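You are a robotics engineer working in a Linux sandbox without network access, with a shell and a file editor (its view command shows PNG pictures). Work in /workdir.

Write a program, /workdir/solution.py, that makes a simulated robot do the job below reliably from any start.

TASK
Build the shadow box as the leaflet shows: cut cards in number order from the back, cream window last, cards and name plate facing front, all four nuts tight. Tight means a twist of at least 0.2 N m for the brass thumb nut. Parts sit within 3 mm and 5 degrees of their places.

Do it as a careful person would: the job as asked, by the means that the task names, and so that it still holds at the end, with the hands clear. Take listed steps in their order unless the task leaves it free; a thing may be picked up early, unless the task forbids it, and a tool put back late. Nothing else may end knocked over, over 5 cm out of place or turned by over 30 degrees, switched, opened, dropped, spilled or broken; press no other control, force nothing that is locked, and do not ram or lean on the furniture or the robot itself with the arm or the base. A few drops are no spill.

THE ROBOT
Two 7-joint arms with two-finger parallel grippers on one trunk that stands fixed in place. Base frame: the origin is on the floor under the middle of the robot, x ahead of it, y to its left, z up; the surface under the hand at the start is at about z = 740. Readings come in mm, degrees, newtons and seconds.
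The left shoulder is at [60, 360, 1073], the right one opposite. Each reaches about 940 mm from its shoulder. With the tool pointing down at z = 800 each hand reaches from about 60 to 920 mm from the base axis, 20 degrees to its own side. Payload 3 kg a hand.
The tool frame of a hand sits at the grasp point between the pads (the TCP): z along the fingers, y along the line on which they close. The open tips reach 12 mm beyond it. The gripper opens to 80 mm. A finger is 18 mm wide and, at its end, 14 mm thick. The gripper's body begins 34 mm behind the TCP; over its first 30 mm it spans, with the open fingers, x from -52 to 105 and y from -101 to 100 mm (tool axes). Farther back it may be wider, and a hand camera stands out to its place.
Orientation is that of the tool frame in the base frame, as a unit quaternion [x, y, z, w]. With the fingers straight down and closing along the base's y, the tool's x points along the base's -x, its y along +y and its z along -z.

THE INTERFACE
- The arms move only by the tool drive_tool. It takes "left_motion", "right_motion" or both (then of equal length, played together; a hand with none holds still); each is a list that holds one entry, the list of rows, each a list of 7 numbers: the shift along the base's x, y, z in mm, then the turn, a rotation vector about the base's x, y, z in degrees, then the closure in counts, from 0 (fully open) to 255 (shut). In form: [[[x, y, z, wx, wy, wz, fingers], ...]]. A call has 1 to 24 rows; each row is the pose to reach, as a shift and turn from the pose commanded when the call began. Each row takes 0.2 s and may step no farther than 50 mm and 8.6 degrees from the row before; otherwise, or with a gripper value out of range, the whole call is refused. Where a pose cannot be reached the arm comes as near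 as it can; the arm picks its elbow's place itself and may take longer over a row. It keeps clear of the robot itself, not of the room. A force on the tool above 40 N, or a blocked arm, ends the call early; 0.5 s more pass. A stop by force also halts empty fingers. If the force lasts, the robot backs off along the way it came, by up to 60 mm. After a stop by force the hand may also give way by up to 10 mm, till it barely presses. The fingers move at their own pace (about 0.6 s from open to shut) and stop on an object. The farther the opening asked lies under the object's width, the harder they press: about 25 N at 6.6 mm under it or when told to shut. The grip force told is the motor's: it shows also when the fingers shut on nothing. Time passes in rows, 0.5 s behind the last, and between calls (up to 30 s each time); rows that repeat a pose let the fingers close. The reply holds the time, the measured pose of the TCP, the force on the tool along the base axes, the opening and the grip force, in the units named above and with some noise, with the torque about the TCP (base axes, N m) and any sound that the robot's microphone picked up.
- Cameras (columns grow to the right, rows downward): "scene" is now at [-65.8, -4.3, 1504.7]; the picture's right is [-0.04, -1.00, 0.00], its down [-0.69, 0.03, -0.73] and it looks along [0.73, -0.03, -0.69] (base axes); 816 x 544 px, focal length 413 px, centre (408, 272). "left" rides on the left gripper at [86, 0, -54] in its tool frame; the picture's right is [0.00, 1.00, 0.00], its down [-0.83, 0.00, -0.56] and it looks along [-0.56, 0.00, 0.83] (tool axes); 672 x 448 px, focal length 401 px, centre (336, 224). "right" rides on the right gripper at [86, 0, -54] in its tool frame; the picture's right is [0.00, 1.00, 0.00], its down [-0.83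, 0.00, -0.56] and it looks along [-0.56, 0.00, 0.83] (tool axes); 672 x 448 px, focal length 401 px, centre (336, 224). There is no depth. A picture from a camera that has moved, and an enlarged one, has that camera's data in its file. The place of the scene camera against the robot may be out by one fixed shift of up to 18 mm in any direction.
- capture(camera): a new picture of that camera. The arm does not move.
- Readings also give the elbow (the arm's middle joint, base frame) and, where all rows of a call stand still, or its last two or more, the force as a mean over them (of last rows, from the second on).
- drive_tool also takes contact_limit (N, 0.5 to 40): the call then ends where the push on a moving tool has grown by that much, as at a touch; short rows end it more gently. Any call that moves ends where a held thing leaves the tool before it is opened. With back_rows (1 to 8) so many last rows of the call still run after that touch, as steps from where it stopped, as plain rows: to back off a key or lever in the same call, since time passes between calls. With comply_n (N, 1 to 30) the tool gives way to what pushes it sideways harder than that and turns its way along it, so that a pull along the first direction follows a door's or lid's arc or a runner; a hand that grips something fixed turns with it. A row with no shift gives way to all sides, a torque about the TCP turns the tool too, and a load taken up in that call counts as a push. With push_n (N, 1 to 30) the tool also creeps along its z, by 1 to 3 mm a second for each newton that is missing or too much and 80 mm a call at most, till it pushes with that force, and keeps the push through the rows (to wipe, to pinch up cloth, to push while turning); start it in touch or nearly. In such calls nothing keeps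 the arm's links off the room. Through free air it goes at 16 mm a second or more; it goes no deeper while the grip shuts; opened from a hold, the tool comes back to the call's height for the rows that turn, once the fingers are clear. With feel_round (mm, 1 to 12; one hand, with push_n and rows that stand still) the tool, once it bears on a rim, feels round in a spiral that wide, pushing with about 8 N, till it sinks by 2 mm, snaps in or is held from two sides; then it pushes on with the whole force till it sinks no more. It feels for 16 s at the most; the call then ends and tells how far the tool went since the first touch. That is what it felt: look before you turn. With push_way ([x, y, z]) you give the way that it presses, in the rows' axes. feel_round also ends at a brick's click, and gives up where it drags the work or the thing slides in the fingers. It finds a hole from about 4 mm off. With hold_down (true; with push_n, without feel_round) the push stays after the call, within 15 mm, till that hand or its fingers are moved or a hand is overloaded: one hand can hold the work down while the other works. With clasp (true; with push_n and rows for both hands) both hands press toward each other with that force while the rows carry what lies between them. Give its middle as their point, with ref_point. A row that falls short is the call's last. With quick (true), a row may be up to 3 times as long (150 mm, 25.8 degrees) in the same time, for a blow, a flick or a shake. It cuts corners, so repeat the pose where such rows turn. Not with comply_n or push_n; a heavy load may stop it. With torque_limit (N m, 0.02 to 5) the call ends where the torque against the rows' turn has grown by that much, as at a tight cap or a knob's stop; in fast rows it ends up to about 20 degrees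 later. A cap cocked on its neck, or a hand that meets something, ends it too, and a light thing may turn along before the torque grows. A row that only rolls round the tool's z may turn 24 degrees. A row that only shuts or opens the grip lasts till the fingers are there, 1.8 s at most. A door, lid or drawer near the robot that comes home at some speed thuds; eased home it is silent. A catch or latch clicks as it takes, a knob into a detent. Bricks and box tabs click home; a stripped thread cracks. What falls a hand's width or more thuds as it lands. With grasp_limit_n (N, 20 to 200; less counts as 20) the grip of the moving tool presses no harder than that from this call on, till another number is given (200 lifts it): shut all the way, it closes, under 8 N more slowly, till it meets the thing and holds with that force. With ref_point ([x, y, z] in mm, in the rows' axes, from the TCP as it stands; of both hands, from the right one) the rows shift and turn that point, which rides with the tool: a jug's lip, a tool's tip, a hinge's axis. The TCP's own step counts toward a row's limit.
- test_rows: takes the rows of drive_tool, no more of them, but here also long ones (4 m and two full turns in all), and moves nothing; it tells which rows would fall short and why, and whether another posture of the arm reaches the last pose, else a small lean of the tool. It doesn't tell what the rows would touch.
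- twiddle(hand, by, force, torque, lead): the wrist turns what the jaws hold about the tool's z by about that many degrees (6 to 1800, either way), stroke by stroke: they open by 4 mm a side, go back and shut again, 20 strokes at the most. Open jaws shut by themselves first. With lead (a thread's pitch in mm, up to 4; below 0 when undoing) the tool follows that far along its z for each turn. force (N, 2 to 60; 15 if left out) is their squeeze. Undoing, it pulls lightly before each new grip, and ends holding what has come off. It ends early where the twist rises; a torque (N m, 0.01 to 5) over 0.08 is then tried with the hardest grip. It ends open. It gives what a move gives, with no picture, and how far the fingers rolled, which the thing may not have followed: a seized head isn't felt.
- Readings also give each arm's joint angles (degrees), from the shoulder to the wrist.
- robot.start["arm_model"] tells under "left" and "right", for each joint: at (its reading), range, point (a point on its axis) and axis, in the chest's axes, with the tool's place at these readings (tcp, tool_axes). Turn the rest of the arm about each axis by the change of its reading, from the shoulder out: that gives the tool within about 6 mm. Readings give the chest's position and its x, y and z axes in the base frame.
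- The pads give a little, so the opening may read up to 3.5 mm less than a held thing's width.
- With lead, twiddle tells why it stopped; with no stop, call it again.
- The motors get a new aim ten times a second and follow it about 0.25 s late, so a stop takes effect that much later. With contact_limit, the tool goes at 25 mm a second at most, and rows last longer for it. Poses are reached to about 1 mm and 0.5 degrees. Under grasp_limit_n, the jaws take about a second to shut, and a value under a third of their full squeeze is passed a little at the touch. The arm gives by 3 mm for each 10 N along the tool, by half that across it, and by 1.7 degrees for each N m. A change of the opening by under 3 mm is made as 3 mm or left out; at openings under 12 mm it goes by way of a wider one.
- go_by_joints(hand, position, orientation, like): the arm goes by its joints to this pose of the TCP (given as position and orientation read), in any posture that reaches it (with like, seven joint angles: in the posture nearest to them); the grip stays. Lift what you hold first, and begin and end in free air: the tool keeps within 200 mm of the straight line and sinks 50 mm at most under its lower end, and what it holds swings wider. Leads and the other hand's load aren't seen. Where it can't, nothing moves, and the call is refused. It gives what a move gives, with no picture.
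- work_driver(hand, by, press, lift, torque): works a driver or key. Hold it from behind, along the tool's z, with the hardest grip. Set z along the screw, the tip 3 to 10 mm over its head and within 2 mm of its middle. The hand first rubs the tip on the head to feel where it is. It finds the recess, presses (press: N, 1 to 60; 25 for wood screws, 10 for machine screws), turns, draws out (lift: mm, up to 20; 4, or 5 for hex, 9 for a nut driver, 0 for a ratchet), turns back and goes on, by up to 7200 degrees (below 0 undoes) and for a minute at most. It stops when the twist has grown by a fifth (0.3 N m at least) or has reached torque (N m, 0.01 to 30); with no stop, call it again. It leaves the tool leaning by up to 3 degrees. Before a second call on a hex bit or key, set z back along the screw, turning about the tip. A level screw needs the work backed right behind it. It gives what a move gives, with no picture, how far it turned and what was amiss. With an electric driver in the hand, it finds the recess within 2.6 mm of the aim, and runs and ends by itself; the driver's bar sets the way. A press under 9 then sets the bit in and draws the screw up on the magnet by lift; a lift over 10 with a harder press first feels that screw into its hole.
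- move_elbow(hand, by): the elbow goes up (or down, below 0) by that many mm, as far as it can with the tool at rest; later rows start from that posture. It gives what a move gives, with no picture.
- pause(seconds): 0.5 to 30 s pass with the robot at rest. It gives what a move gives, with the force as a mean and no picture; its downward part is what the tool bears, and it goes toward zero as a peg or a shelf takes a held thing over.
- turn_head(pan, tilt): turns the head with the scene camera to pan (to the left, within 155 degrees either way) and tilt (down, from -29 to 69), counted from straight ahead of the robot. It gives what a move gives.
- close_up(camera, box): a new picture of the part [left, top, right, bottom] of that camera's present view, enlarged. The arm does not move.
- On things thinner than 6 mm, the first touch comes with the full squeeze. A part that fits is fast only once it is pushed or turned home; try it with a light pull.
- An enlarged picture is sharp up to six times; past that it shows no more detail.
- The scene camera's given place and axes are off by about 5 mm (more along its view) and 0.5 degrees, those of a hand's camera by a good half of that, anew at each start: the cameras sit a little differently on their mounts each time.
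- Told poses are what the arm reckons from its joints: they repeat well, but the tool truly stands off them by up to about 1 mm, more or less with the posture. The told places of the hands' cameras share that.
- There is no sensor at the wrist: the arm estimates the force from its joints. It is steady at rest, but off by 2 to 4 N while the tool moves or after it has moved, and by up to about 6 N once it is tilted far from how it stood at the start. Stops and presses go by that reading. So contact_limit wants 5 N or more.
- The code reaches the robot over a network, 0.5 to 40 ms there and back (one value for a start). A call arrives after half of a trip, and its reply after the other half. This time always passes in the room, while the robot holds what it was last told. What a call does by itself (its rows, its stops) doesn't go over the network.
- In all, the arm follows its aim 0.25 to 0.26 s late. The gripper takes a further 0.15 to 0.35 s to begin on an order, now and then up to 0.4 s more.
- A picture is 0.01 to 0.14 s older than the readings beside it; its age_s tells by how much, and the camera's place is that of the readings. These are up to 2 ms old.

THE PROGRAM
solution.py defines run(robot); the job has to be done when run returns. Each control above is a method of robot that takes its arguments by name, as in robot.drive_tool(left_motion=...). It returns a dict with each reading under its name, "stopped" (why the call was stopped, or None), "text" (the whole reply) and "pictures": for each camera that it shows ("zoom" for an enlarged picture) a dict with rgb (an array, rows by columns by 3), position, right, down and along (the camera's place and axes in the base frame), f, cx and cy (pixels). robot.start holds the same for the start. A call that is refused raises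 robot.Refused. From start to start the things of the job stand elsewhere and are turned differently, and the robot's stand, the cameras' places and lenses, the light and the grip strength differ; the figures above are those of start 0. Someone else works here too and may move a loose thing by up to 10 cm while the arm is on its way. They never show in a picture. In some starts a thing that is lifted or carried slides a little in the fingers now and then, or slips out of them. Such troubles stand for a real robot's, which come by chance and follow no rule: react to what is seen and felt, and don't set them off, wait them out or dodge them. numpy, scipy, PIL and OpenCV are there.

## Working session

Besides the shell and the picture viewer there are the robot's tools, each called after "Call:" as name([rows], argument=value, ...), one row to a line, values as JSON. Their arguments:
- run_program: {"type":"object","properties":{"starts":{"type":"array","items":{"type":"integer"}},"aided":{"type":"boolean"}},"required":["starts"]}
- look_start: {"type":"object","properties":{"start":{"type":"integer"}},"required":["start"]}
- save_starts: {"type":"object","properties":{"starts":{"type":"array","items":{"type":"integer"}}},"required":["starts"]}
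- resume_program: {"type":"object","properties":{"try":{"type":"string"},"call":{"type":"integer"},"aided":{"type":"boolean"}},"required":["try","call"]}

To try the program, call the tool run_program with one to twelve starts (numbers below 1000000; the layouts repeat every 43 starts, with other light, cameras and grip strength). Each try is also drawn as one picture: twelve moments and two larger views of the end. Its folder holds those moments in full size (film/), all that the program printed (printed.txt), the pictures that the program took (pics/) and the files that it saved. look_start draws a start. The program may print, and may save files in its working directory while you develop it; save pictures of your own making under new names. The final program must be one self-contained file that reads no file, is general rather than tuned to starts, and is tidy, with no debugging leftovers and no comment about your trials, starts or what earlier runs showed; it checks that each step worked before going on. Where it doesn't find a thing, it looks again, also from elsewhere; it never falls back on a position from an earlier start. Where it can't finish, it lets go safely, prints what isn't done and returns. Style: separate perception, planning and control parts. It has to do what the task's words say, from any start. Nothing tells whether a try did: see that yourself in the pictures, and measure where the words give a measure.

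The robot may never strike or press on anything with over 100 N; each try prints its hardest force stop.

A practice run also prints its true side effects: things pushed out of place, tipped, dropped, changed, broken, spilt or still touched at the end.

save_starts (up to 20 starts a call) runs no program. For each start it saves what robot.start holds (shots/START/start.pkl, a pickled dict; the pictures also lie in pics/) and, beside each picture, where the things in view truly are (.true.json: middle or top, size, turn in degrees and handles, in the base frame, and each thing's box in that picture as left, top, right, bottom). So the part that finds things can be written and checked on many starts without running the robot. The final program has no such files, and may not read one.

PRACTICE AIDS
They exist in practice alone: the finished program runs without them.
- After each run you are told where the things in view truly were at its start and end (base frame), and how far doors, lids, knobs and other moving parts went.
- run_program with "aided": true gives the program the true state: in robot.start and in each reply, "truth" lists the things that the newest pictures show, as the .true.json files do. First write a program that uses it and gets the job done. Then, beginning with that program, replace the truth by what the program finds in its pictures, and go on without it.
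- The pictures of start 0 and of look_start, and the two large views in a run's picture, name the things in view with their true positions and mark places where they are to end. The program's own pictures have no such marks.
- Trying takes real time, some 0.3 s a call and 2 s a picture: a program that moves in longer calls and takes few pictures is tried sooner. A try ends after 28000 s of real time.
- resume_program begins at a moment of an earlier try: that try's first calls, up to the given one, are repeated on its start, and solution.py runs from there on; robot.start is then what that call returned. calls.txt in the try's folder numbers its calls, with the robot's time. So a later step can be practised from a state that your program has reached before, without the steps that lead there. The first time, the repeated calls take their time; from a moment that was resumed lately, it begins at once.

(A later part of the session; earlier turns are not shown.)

Call:
run_program(starts=[33,21,31,1])

```text
start 33: the program ran to its end; ended at 839 s after 544 calls; force stops 0; side effects: none; picture: runs/037_start33/film.png
truly, at the start (base frame, mm): shadow box base middle [701.0, -139.0, 814.0], turned 95.0 degrees; grooved side middle [765.0, 22.0, 808.0], turned 90.0 degrees; grooved side middle [765.0, -519.0, 814.0], turned -90.0 degrees; blue cut card middle [837.0, 137.0, 807.0], turned -90.0 degrees; yellow cut card middle [672.0, 137.0, 807.0], turned -90.0 degrees; purple cut card middle [767.0, 137.0, 807.0], turned -90.0 degrees; teal cut card middle [885.0, 137.0, 807.0], turned -90.0 degrees; beige cut card middle [720.0, 137.0, 807.0], turned -90.0 degrees; brown cut card middle [814.0, 137.0, 807.0], turned -90.0 degrees; red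 cut card middle [649.0, 137.0, 807.0], turned -90.0 degrees; white cut card middle [743.0, 137.0, 807.0], turned -90.0 degrees; pink cut card middle [861.0, 137.0, 807.0], turned -90.0 degrees; green cut card middle [696.0, 137.0, 808.0], turned -90.0 degrees; cream window card middle [790.0, 137.0, 808.0], turned -90.0 degrees; clear top plate middle [813.0, -388.0, 784.0], turned -90.0 degrees; brass name plate middle [660.0, -388.0, 769.0], turned -90.0 degrees
truly, at the end (base frame, mm): shadow box base middle [480.0, -139.0, 814.0], turned -90.0 degrees; grooved side middle [487.0, -55.0, 818.0], turned 90.0 degrees; grooved side middle [487.0, -223.0, 818.0], turned -90.0 degrees; blue cut card middle [542.0, -139.0, 817.0], turned -90.0 degrees; yellow cut card middle [531.0, -139.0, 817.0], turned -90.0 degrees; purple cut card middle [521.0, -139.0, 817.0], turned -90.0 degrees; teal cut card middle [509.0, -139.0, 817.0], turned -90.0 degrees; beige cut card middle [498.0, -139.0, 817.0], turned -90.0 degrees; brown cut card middle [487.0, -140.0, 817.0], turned -90.0 degrees; red cut card middle [476.0, -140.0, 817.0], turned -90.0 degrees; white cut card middle [465.0, -138.0, 817.0], turned -90.0 degrees; pink cut card middle [454.0, -139.0, 817.0], turned -90.0 degrees; green cut card middle [443.0, -139.0, 817.0], turned -90.0 degrees; cream window card middle [432.0, -140.0, 817.0], turned -90.0 degrees; clear top plate middle [488.0, -139.0, 888.0], turned -90.0 degrees; brass name plate middle [404.0, -139.0, 766.0], turned -90.0 degrees
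      left side 0.91 [ 0.22 -0.15  0.15 -0.05 -0.05 -0.1 ]
       right side 0.84 [-0.17 -0.04  0.09  0.   -0.03  0.02]
[522 t=800] feel limit 7 left 0.5 force [-0.7  0.6  1.6] at [ 426.3 -226.4  905.3]
[523 t=801] STOPPED drive_tool stopped in row 2 (right hand): the force on the tool changed by as much as was asked; the commanded pose now l [380.2, 500.2, 999.4] [426.1, -226.6, 900.0]
[524 t=802] STOPPED drive_tool stopped in row 1 (right hand): the force on the tool changed by as much as was asked; the commanded pose now l [380.3, 500.2, 999.3] [426.1, -226.6, 900.0]
[524 t=802] feel limit 5.0 left 2.2 force [-1.   1.7  2.4] at [ 426.1 -226.6  900. ]
[525 t=810] twiddle ['fingers rolled: 150.0', 'strokes: 2']
[525 t=810] twiddle (150, 38) (150.0, None) force [-0.5  0.4  1.6] at [ 425.1 -224.2  899.8] roll 63.8
[530 t=813] track base () ['0529_scene', '0530_right'] 0.85 [ 487.26 -138.62   -0.04] moved [-0.8  -0.21 -0.11] 1.0s
[530 t=813] measure ['0529_scene', '0530_right'] sway [ 0.07  0.01 -0.16] [ 0.13 -0.17  0.16]
       nut 4 0.94 [ 0.07  0.24  0.69  0.03 -0.05  0.01]
       base 0.97 [-0.    0.52  0.    0.    0.    0.23]
       left side 0.94 [ 0.11  0.28 -0.11 -0.    0.01  0.05]
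       right side 0.95 [ 0.03 -0.31  0.15  0.   -0.02  0.04]
[530 t=813] MARK install18
[530 t=813] ===== return_rack
[531 t=813] track rack (9, 3) ['0531_scene'] 0.94 [699.99 131.28  -2.04] moved [-0.02 -0.13  0.01] 0.1s
[534 t=821] track rack () ['0534_left'] 0.99 [699.1  131.24  -2.07] moved [-0.88 -0.07 -0.04] 0.1s
[536 t=825] feel limit 10 left -0.5 force [ 3.3 -1.3  1.5] at [549.7 114.2 766.5]
[542 t=838] track rack (9, 3) ['0542_scene'] 0.97 [768.36 129.6   -0.21] moved [ 3.51 -6.59 -0.05] 0.2s
[542 t=838] MARK return_rack
[542 t=838] ===== inspect
[543 t=838] track base (9, 3) ['0543_scene'] 0.78 [ 487.31 -139.07    0.03] moved [ 0.05 -0.97 -0.16] 0.6s
[544 t=838] measure ['0544_scene'] sway [ 0.24  0.07 -0.2 ]
       base 0.97 [ 0.08  0.    0.    0.    0.   -0.13]
       left side 0.89 [-0.53  0.74  0.04  0.06  0.03  0.19]
       right side 0.94 [-0.25 -0.43 -0.11  0.03  0.05  0.15]
       name plate 0.94 [ 0.12  0.48  0.04 -0.01 -0.   -0.14]
       top plate 0.84 [ 0.01 -0.04  0.12 -0.42 -0.02 -0.43]
       nut 1 0.89 [ 0.23 -0.16  0.08 -0.01  0.01  0.  ]
       nut 2 0.91 [-0.02 -0.11 -0.02  0.    0.02 -0.  ]
       nut 3 0.89 [ 0.25  0.18  0.05 -0.01  0.06  0.  ]
       nut 4 0.87 [ 0.12  0.38 -0.07 -0.03  0.03  0.  ]
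[544 t=838] MARK inspect
[544 t=838] BUILT

start 21: the program ran to its end; ended at 753 s after 507 calls; force stops 0; side effects: none; picture: runs/037_start21/film.png
truly, at the start (base frame, mm): shadow box base middle [597.0, 3.0, 814.0], turned 80.0 degrees; grooved side middle [665.0, 172.0, 808.0], turned 90.0 degrees; grooved side middle [665.0, -369.0, 814.0], turned -90.0 degrees; blue cut card middle [737.0, 287.0, 807.0], turned -90.0 degrees; yellow cut card middle [572.0, 287.0, 807.0], turned -90.0 degrees; purple cut card middle [667.0, 287.0, 807.0], turned -90.0 degrees; teal cut card middle [785.0, 287.0, 807.0], turned -90.0 degrees; beige cut card middle [620.0, 287.0, 807.0], turned -90.0 degrees; brown cut card middle [714.0, 287.0, 807.0], turned -90.0 degrees; red cut card middle [549.0, 287.0, 807.0], turned -90.0 degrees; white cut card middle [643.0, 287.0, 807.0], turned -90.0 degrees; pink cut card middle [761.0, 287.0, 807.0], turned -90.0 degrees; green cut card middle [596.0, 287.0, 808.0], turned -90.0 degrees; cream window card middle [690.0, 287.0, 808.0], turned -90.0 degrees; clear top plate middle [713.0, -238.0, 784.0], turned -90.0 degrees; brass name plate middle [560.0, -238.0, 769.0], turned -90.0 degrees
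truly, at the end (base frame, mm): shadow box base middle [481.0, 10.0, 814.0], turned -90.0 degrees; grooved side middle [488.0, 94.0, 818.0], turned 90.0 degrees; grooved side middle [489.0, -74.0, 818.0], turned -90.0 degrees; blue cut card middle [544.0, 10.0, 817.0], turned -90.0 degrees; yellow cut card middle [533.0, 10.0, 817.0], turned -90.0 degrees; purple cut card middle [522.0, 9.0, 817.0], turned -90.0 degrees; teal cut card middle [511.0, 9.0, 817.0], turned -90.0 degrees; beige cut card middle [500.0, 10.0, 817.0], turned -90.0 degrees; brown cut card middle [489.0, 10.0, 817.0], turned -90.0 degrees; red cut card middle [478.0, 10.0, 817.0], turned -90.0 degrees; white cut card middle [467.0, 9.0, 817.0], turned -90.0 degrees; pink cut card middle [455.0, 10.0, 817.0], turned -90.0 degrees; green cut card middle [445.0, 10.0, 817.0], turned -90.0 degrees; cream window card middle [434.0, 10.0, 817.0], turned -90.0 degrees; clear top plate middle [489.0, 11.0, 888.0], turned -90.0 degrees; brass name plate middle [405.0, 10.0, 766.0], turned -90.0 degrees
track base () ['0492_scene', '0493_right'] 0.73 [488.98  10.23   0.25] moved [-0.21 -0.62  0.1 ] 0.8s
[493 t=731] measure ['0492_scene', '0493_right'] sway [-0.03 -0.02  0.07] [-0.03 -0.02  0.35]
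       nut 4 1.0 [ 0.07  0.75 -0.11 -0.15  0.2  -0.  ]
       base 0.96 [-0.31  0.41  0.    0.    0.   -0.09]
       left side 0.45 [-0.17  0.41 -0.    0.   -0.   -0.09]
       right side 0.98 [ 0.19  0.14 -0.26  0.16 -0.07  0.21]
[495 t=734] feel limit 7 left 0.1 force [-0.4 -1.3  0.8] at [427.  -77.6 904.7]
[496 t=735] STOPPED drive_tool stopped in row 2 (right hand): the force on the tool changed by as much as was asked; the commanded pose now l [379.9, 500.0, 999.9] [426.8, -77.5, 899.3]
[497 t=736] STOPPED drive_tool stopped in row 1 (right hand): the force on the tool changed by as much as was asked; the commanded pose now l [379.8, 500.0, 999.9] [427.1, -77.4, 899.4]
[497 t=736] feel limit 5.0 left 1.8 force [-1.  -2.4  0.6] at [427.1 -77.4 899.4]
[498 t=745] twiddle ['fingers rolled: 150.0', 'strokes: 2']
[498 t=745] twiddle (150, 38) (150.0, None) force [-1.1 -0.8  2. ] at [426.5 -76.5 898.9] roll 61.0
[503 t=748] track base () ['0502_scene', '0503_right'] 0.84 [488.61  10.32   0.19] moved [-0.06 -0.31  0.03] 0.8s
[503 t=748] measure ['0502_scene', '0503_right'] sway [-0.15  0.03  0.02] [ 0.19 -0.05  0.06]
       nut 4 0.97 [-0.14  0.15  0.44 -0.03 -0.15  0.01]
       base 0.75 [-0.31  0.05  0.    0.    0.   -0.09]
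       left side 0.0 [-0.17  0.05 -0.    0.   -0.   -0.09]
       right side 0.97 [ 0.46 -0.22  0.2  -0.02 -0.01 -0.04]
[503 t=748] MARK install18
[503 t=748] ===== return_rack
[504 t=748] track rack (9, 3) ['0504_scene'] 0.95 [669.41 287.37  -0.03] moved [-0.26  0.75 -0.15] 0.1s
[504 t=748] MARK return_rack
[504 t=748] ===== inspect
[506 t=752] track base (9, 3) ['0506_scene'] 0.85 [488.51  10.59   0.16] moved [0.21 0.22 0.06] 0.7s
[507 t=752] measure ['0507_scene'] sway [-0.05 -0.02  0.14]
       base 0.97 [-0.07 -0.06  0.    0.    0.   -0.01]
       left side 0.94 [-0.06 -0.2   0.03 -0.   -0.1   0.05]
       right side 0.93 [ 0.23  0.16  0.13 -0.04  0.09 -0.04]
       name plate 1.0 [-0.03 -0.14  0.07 -0.01  0.02 -0.1 ]
       top plate 0.86 [-0.01  0.2  -0.05 -0.27 -0.08 -0.42]
       nut 1 0.93 [-0.04  0.23  0.04  0.   -0.    0.  ]
       nut 2 0.91 [ 0.35  0.83  0.13 -0.05  0.02 -0.  ]
       nut 3 0.93 [-0.17  0.03 -0.07  0.03 -0.05 -0.  ]
       nut 4 0.94 [-0.26  0.01 -0.1   0.02 -0.02  0.  ]
[507 t=752] MARK inspect
[507 t=752] BUILT

start 31: the program ran to its end; ended at 281 s after 137 calls; force stops 0; side effects: none; picture: runs/037_start31/film.png
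truly, at the start (base frame, mm): shadow box base middle [757.0, -200.0, 814.0], turned -92.0 degrees; grooved side middle [765.0, -28.0, 808.0], turned 90.0 degrees; grooved side middle [765.0, -569.0, 814.0], turned -90.0 degrees; blue cut card middle [837.0, 87.0, 807.0], turned -90.0 degrees; yellow cut card middle [672.0, 87.0, 807.0], turned -90.0 degrees; purple cut card middle [767.0, 87.0, 807.0], turned -90.0 degrees; teal cut card middle [885.0, 87.0, 807.0], turned -90.0 degrees; beige cut card middle [720.0, 87.0, 807.0], turned -90.0 degrees; brown cut card middle [814.0, 87.0, 807.0], turned -90.0 degrees; red cut card middle [649.0, 87.0, 807.0], turned -90.0 degrees; white cut card middle [743.0, 87.0, 807.0], turned -90.0 degrees; pink cut card middle [861.0, 87.0, 807.0], turned -90.0 degrees; green cut card middle [696.0, 87.0, 808.0], turned -90.0 degrees; cream window card middle [790.0, 87.0, 808.0], turned -90.0 degrees; clear top plate middle [813.0, -438.0, 784.0], turned -90.0 degrees; brass name plate middle [660.0, -438.0, 769.0], turned -90.0 degrees
truly, at the end (base frame, mm): shadow box base middle [757.0, -200.0, 814.0], turned -92.0 degrees; grooved side middle [765.0, -28.0, 808.0], turned 90.0 degrees; grooved side middle [765.0, -569.0, 814.0], turned -90.0 degrees; blue cut card middle [837.0, 87.0, 807.0], turned -90.0 degrees; yellow cut card middle [672.0, 87.0, 807.0], turned -90.0 degrees; purple cut card middle [767.0, 87.0, 807.0], turned -90.0 degrees; teal cut card middle [885.0, 87.0, 807.0], turned -90.0 degrees; beige cut card middle [720.0, 87.0, 807.0], turned -90.0 degrees; brown cut card middle [814.0, 87.0, 807.0], turned -90.0 degrees; red cut card middle [649.0, 87.0, 807.0], turned -90.0 degrees; white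 cut card middle [743.0, 87.0, 807.0], turned -90.0 degrees; pink cut card middle [861.0, 87.0, 807.0], turned -90.0 degrees; green cut card middle [696.0, 87.0, 808.0], turned -90.0 degrees; cream window card middle [790.0, 87.0, 808.0], turned -90.0 degrees; clear top plate middle [813.0, -438.0, 784.0], turned -90.0 degrees; brass name plate middle [660.0, -438.0, 769.0], turned -90.0 degrees
cene', '0111_scene', '0112_scene', '0114_left', '0116_left', '0118_left', '0120_left', '0123_right', '0125_right', '0127_right', '0129_right'] sway [-0.16  0.45  0.38] [ 0.08 -0.88 -0.  ]
       base 0.75 [-0.11 -0.1   0.    0.    0.    0.07]
       rack 0.7 [ 0.22 -0.41  0.    0.    0.    0.1 ]
       tray 0.89 [ 0.11 -0.02  0.    0.    0.    0.09]
       left side 0.58 [ 0.48 -0.32  0.55 -0.14  0.12 -0.03]
       right side 0.98 [-0.22  0.13  0.38 -0.01  0.02  0.1 ]
       blue card 1 0.68 [-0.05 -0.07  0.01  0.02 -0.81 -0.01]
       yellow card 2 0.59 [ 0.84 -0.09 -0.06  0.09 -0.47  0.25]
       purple card 3 0.58 [ 0.22 -0.1  -0.14  0.02 -0.11  0.02]
       teal card 4 0.76 [-0.08  0.13 -0.09 -0.   -0.51  0.01]
       beige card 5 0.69 [-0.85  0.    0.07  0.01  0.56  0.12]
       brown card 6 0.75 [-0.07 -0.27 -0.07  0.04 -3.04 -0.04]
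       red card 7 0.62 [-0.9  -0.25  0.08  0.04  0.49  0.02]
       white card 8 0.73 [ 0.55 -0.15  0.01  0.01 -0.34  0.07]
       pink card 9 0.7 [ 0.03 -0.91 -0.01  0.02 -0.69 -0.08]
       green card 10 0.64 [-0.38 -0.12 -1.02 -0.03  0.78  0.07]
       cream window 0.64 [ 0.18  0.22 -0.12 -0.01  3.88  0.03]
       name plate 0.89 [-0.06 -0.17 -0.    0.    1.8   0.02]
       top plate 0.8 [ 0.03 -0.07  0.19 -0.06  0.06  0.05]
       nut 1 0.8 [-0.14 -0.15  0.05 -0.02  0.13 -0.  ]
       nut 2 0.86 [-0.02 -0.19 -0.04  0.03  0.11 -0.  ]
       nut 3 0.88 [ 0.03 -0.23 -0.02  0.01  0.15 -0.  ]
       nut 4 0.88 [ 0.09 -0.25 -0.06  0.04  0.15  0.  ]
      pads [np.float64(1.0), np.float64(0.99), np.float64(0.99), np.float64(0.99), np.float64(1.0), np.float64(0.99), np.float64(1.0), np.float64(0.99)] sways [-3.76 -0.23 -2.84] [-1.04 -0.5   0.41] [-2.2   0.56  0.08] [-2.51 -1.51 -0.87] [ 1.   -0.21 -0.75] [ 1.06  0.44 -0.19] [0.44 0.5  0.72] [-0.03  0.45  0.29]
[130 t=258] calibrate 0.4141137855579869 19.8s
       left [-3.96  0.02 -5.71  0.14 -1.03  0.04]
       right [-2.36  0.97  5.07  0.18 -0.16  0.15]
       scene [-1.52  6.99 -1.7   0.16  0.4  -0.25]
       base [ 765.37 -199.01  740.      0.      0.     -2.31]
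       rack [768.9   87.66 740.     0.     0.    -0.26]
       tray [ 812.87 -437.12  740.      0.      0.     -0.24]
       ['red', 'yellow', 'green', 'beige', 'white', 'purple', 'cream', 'brown', 'blue', 'pink', 'teal']
[130 t=258] GAVE UP the cameras do not agree on where the kit is
[131 t=258] SETBACK the cameras do not agree on where the kit is
[134 t=280] SETBACK the cameras do not agree on where the kit is

start 1: the program ran to its end; ended at 753 s after 503 calls; force stops 0; side effects: none; picture: runs/037_start1/film.png
truly, at the start (base frame, mm): shadow box base middle [654.0, -135.0, 814.0], turned -98.0 degrees; grooved side middle [665.0, 22.0, 808.0], turned 90.0 degrees; grooved side middle [665.0, -519.0, 814.0], turned -90.0 degrees; blue cut card middle [737.0, 137.0, 807.0], turned -90.0 degrees; yellow cut card middle [572.0, 137.0, 807.0], turned -90.0 degrees; purple cut card middle [667.0, 137.0, 807.0], turned -90.0 degrees; teal cut card middle [785.0, 137.0, 807.0], turned -90.0 degrees; beige cut card middle [620.0, 137.0, 807.0], turned -90.0 degrees; brown cut card middle [714.0, 137.0, 807.0], turned -90.0 degrees; red cut card middle [549.0, 137.0, 807.0], turned -90.0 degrees; white cut card middle [643.0, 137.0, 807.0], turned -90.0 degrees; pink cut card middle [761.0, 137.0, 807.0], turned -90.0 degrees; green cut card middle [596.0, 137.0, 808.0], turned -90.0 degrees; cream window card middle [690.0, 137.0, 808.0], turned -90.0 degrees; clear top plate middle [713.0, -388.0, 784.0], turned -90.0 degrees; brass name plate middle [560.0, -388.0, 769.0], turned -90.0 degrees
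truly, at the end (base frame, mm): shadow box base middle [480.0, -141.0, 814.0], turned -90.0 degrees; grooved side middle [489.0, -57.0, 818.0], turned 89.0 degrees; grooved side middle [488.0, -225.0, 818.0], turned -90.0 degrees; blue cut card middle [543.0, -142.0, 817.0], turned -90.0 degrees; yellow cut card middle [532.0, -141.0, 817.0], turned -90.0 degrees; purple cut card middle [521.0, -141.0, 817.0], turned -90.0 degrees; teal cut card middle [510.0, -142.0, 817.0], turned -90.0 degrees; beige cut card middle [499.0, -142.0, 817.0], turned -90.0 degrees; brown cut card middle [488.0, -142.0, 817.0], turned -90.0 degrees; red cut card middle [477.0, -141.0, 817.0], turned -90.0 degrees; white cut card middle [466.0, -141.0, 817.0], turned -90.0 degrees; pink cut card middle [455.0, -141.0, 817.0], turned -90.0 degrees; green cut card middle [444.0, -140.0, 817.0], turned -90.0 degrees; cream window card middle [433.0, -141.0, 817.0], turned -90.0 degrees; clear top plate middle [489.0, -141.0, 888.0], turned -91.0 degrees; brass name plate middle [404.0, -140.0, 766.0], turned -90.0 degrees
488_scene', '0489_right'] 0.8 [ 488.51 -140.97   -0.39] moved [-0.45 -0.69 -0.02] 0.9s
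[489 t=732] measure ['0488_scene', '0489_right'] sway [-0.01  0.1   0.05] [ 0.16 -0.01  0.28]
       nut 4 1.0 [-0.1   0.11 -0.62 -0.41  0.04 -0.  ]
       base 0.95 [-0.19  0.23  0.    0.    0.    0.12]
       left side 0.4 [-0.38  0.23 -0.    0.    0.    0.12]
       right side 0.84 [-0.21  0.05 -0.29  0.12  0.15 -0.  ]
[491 t=735] feel limit 7 left -0.1 force [ 0.  -1.3  0.3] at [ 426.  -227.2  905. ]
[492 t=736] STOPPED drive_tool stopped in row 2 (right hand): the force on the tool changed by as much as was asked; the commanded pose now l [380.1, 499.9, 1000.0] [426.2, -227.5, 900.2]
[493 t=737] STOPPED drive_tool stopped in row 1 (right hand): the force on the tool changed by as much as was asked; the commanded pose now l [380.2, 499.9, 999.9] [426.2, -227.6, 900.2]
[493 t=737] feel limit 5.0 left 2.1 force [ 0.9 -0.4  0.3] at [ 426.2 -227.6  900.2]
[494 t=745] twiddle ['fingers rolled: 150.0', 'strokes: 2']
[494 t=745] twiddle (150, 38) (150.0, None) force [-0.2  0.4 -0.2] at [ 426.7 -227.1  899.6] roll 74.3
[499 t=748] track base () ['0498_scene', '0499_right'] 0.87 [ 488.36 -140.36   -0.29] moved [ 0.04  0.37 -0.03] 0.9s
[499 t=748] measure ['0498_scene', '0499_right'] sway [-0.14  0.1   0.03] [-0.32 -0.12  0.07]
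       nut 4 0.97 [-0.16  0.14  0.55 -0.    0.   -0.  ]
       base 0.85 [0.01 0.43 0.   0.   0.   0.29]
       left side 0.0 [-0.42  0.43 -0.    0.    0.    0.29]
       right side 0.95 [ 0.04 -0.22  0.19 -0.04  0.07 -0.01]
[499 t=748] MARK install18
[499 t=748] ===== return_rack
[500 t=748] track rack (9, 3) ['0500_scene'] 0.97 [666.3  136.32   0.15] moved [-0.74  0.07 -0.01] 0.1s
[500 t=748] MARK return_rack
[500 t=748] ===== inspect
[502 t=752] track base (9, 3) ['0502_scene'] 0.86 [ 488.97 -140.19   -0.3 ] moved [ 0.59 -0.26 -0.29] 0.6s
[503 t=752] measure ['0503_scene'] sway [-0.08 -0.07 -0.35]
       base 0.95 [-0.25 -0.08  0.    0.    0.   -0.04]
       left side 0.9 [-0.08 -0.06  0.06 -0.01 -0.07 -0.11]
       right side 0.95 [-0.03 -0.37  0.23 -0.03  0.01  0.33]
       name plate 0.96 [-0.17 -0.05 -0.03  0.03 -0.02 -0.06]
       top plate 0.88 [ 0.53 -0.18 -0.75  0.14 -0.18  0.05]
       nut 1 0.93 [ 0.02 -0.18  0.03 -0.01  0.    0.  ]
       nut 2 0.93 [-0.03  0.68 -0.11 -0.03  0.01 -0.  ]
       nut 3 0.87 [-0.16  0.06 -0.13 -0.02  0.05 -0.  ]
       nut 4 0.87 [ 0.17 -0.09  0.05 -0.03  0.04  0.  ]
[503 t=752] MARK inspect
[503 t=752] BUILT
```

```bash
cd /workdir; ls; wc -l src/*; ls runs | tail -12
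```

```text
__pycache__
build.py
d1.py
d2.py
d3.py
d4.py
d5.py
d6.py
d7.py
d8.py
d9.py
dev.py
dims.py
dims2.py
dims3.py
e1.py
e2.py
ed.py
full.py
geo.py
harness.py
kin.py
knurl.py
knurl_dev.py
lib0.py
lib1.py
mont.py
off.py
p1.py
p2.py
p3.py
p4.py
pics
quick.py
runs
shots
solution.py
src
src_old1
start0
t1.py
t2.py
t3.py
t4.py
t_a.py
t_b.py
t_bot.py
t_c.py
t_cal.py
t_cal2.py
t_col.py
t_disc.py
t_find.py
t_fing.py
t_m.py
t_tr.py
t_tray.py
tab.py
   15 src/00_head.py
  151 src/10_geometry.py
  160 src/20_parts.py
  226 src/30_fitting.py
   86 src/40_finding.py
  268 src/50_bench.py
  304 src/60_planning.py
  177 src/70_control.py
  426 src/80_job.py
 1813 total
030_start4
031_start4
032_start4
033_start4
034_start18
034_start24
035_start18
036_start24
037_start1
037_start21
037_start31
037_start33
```

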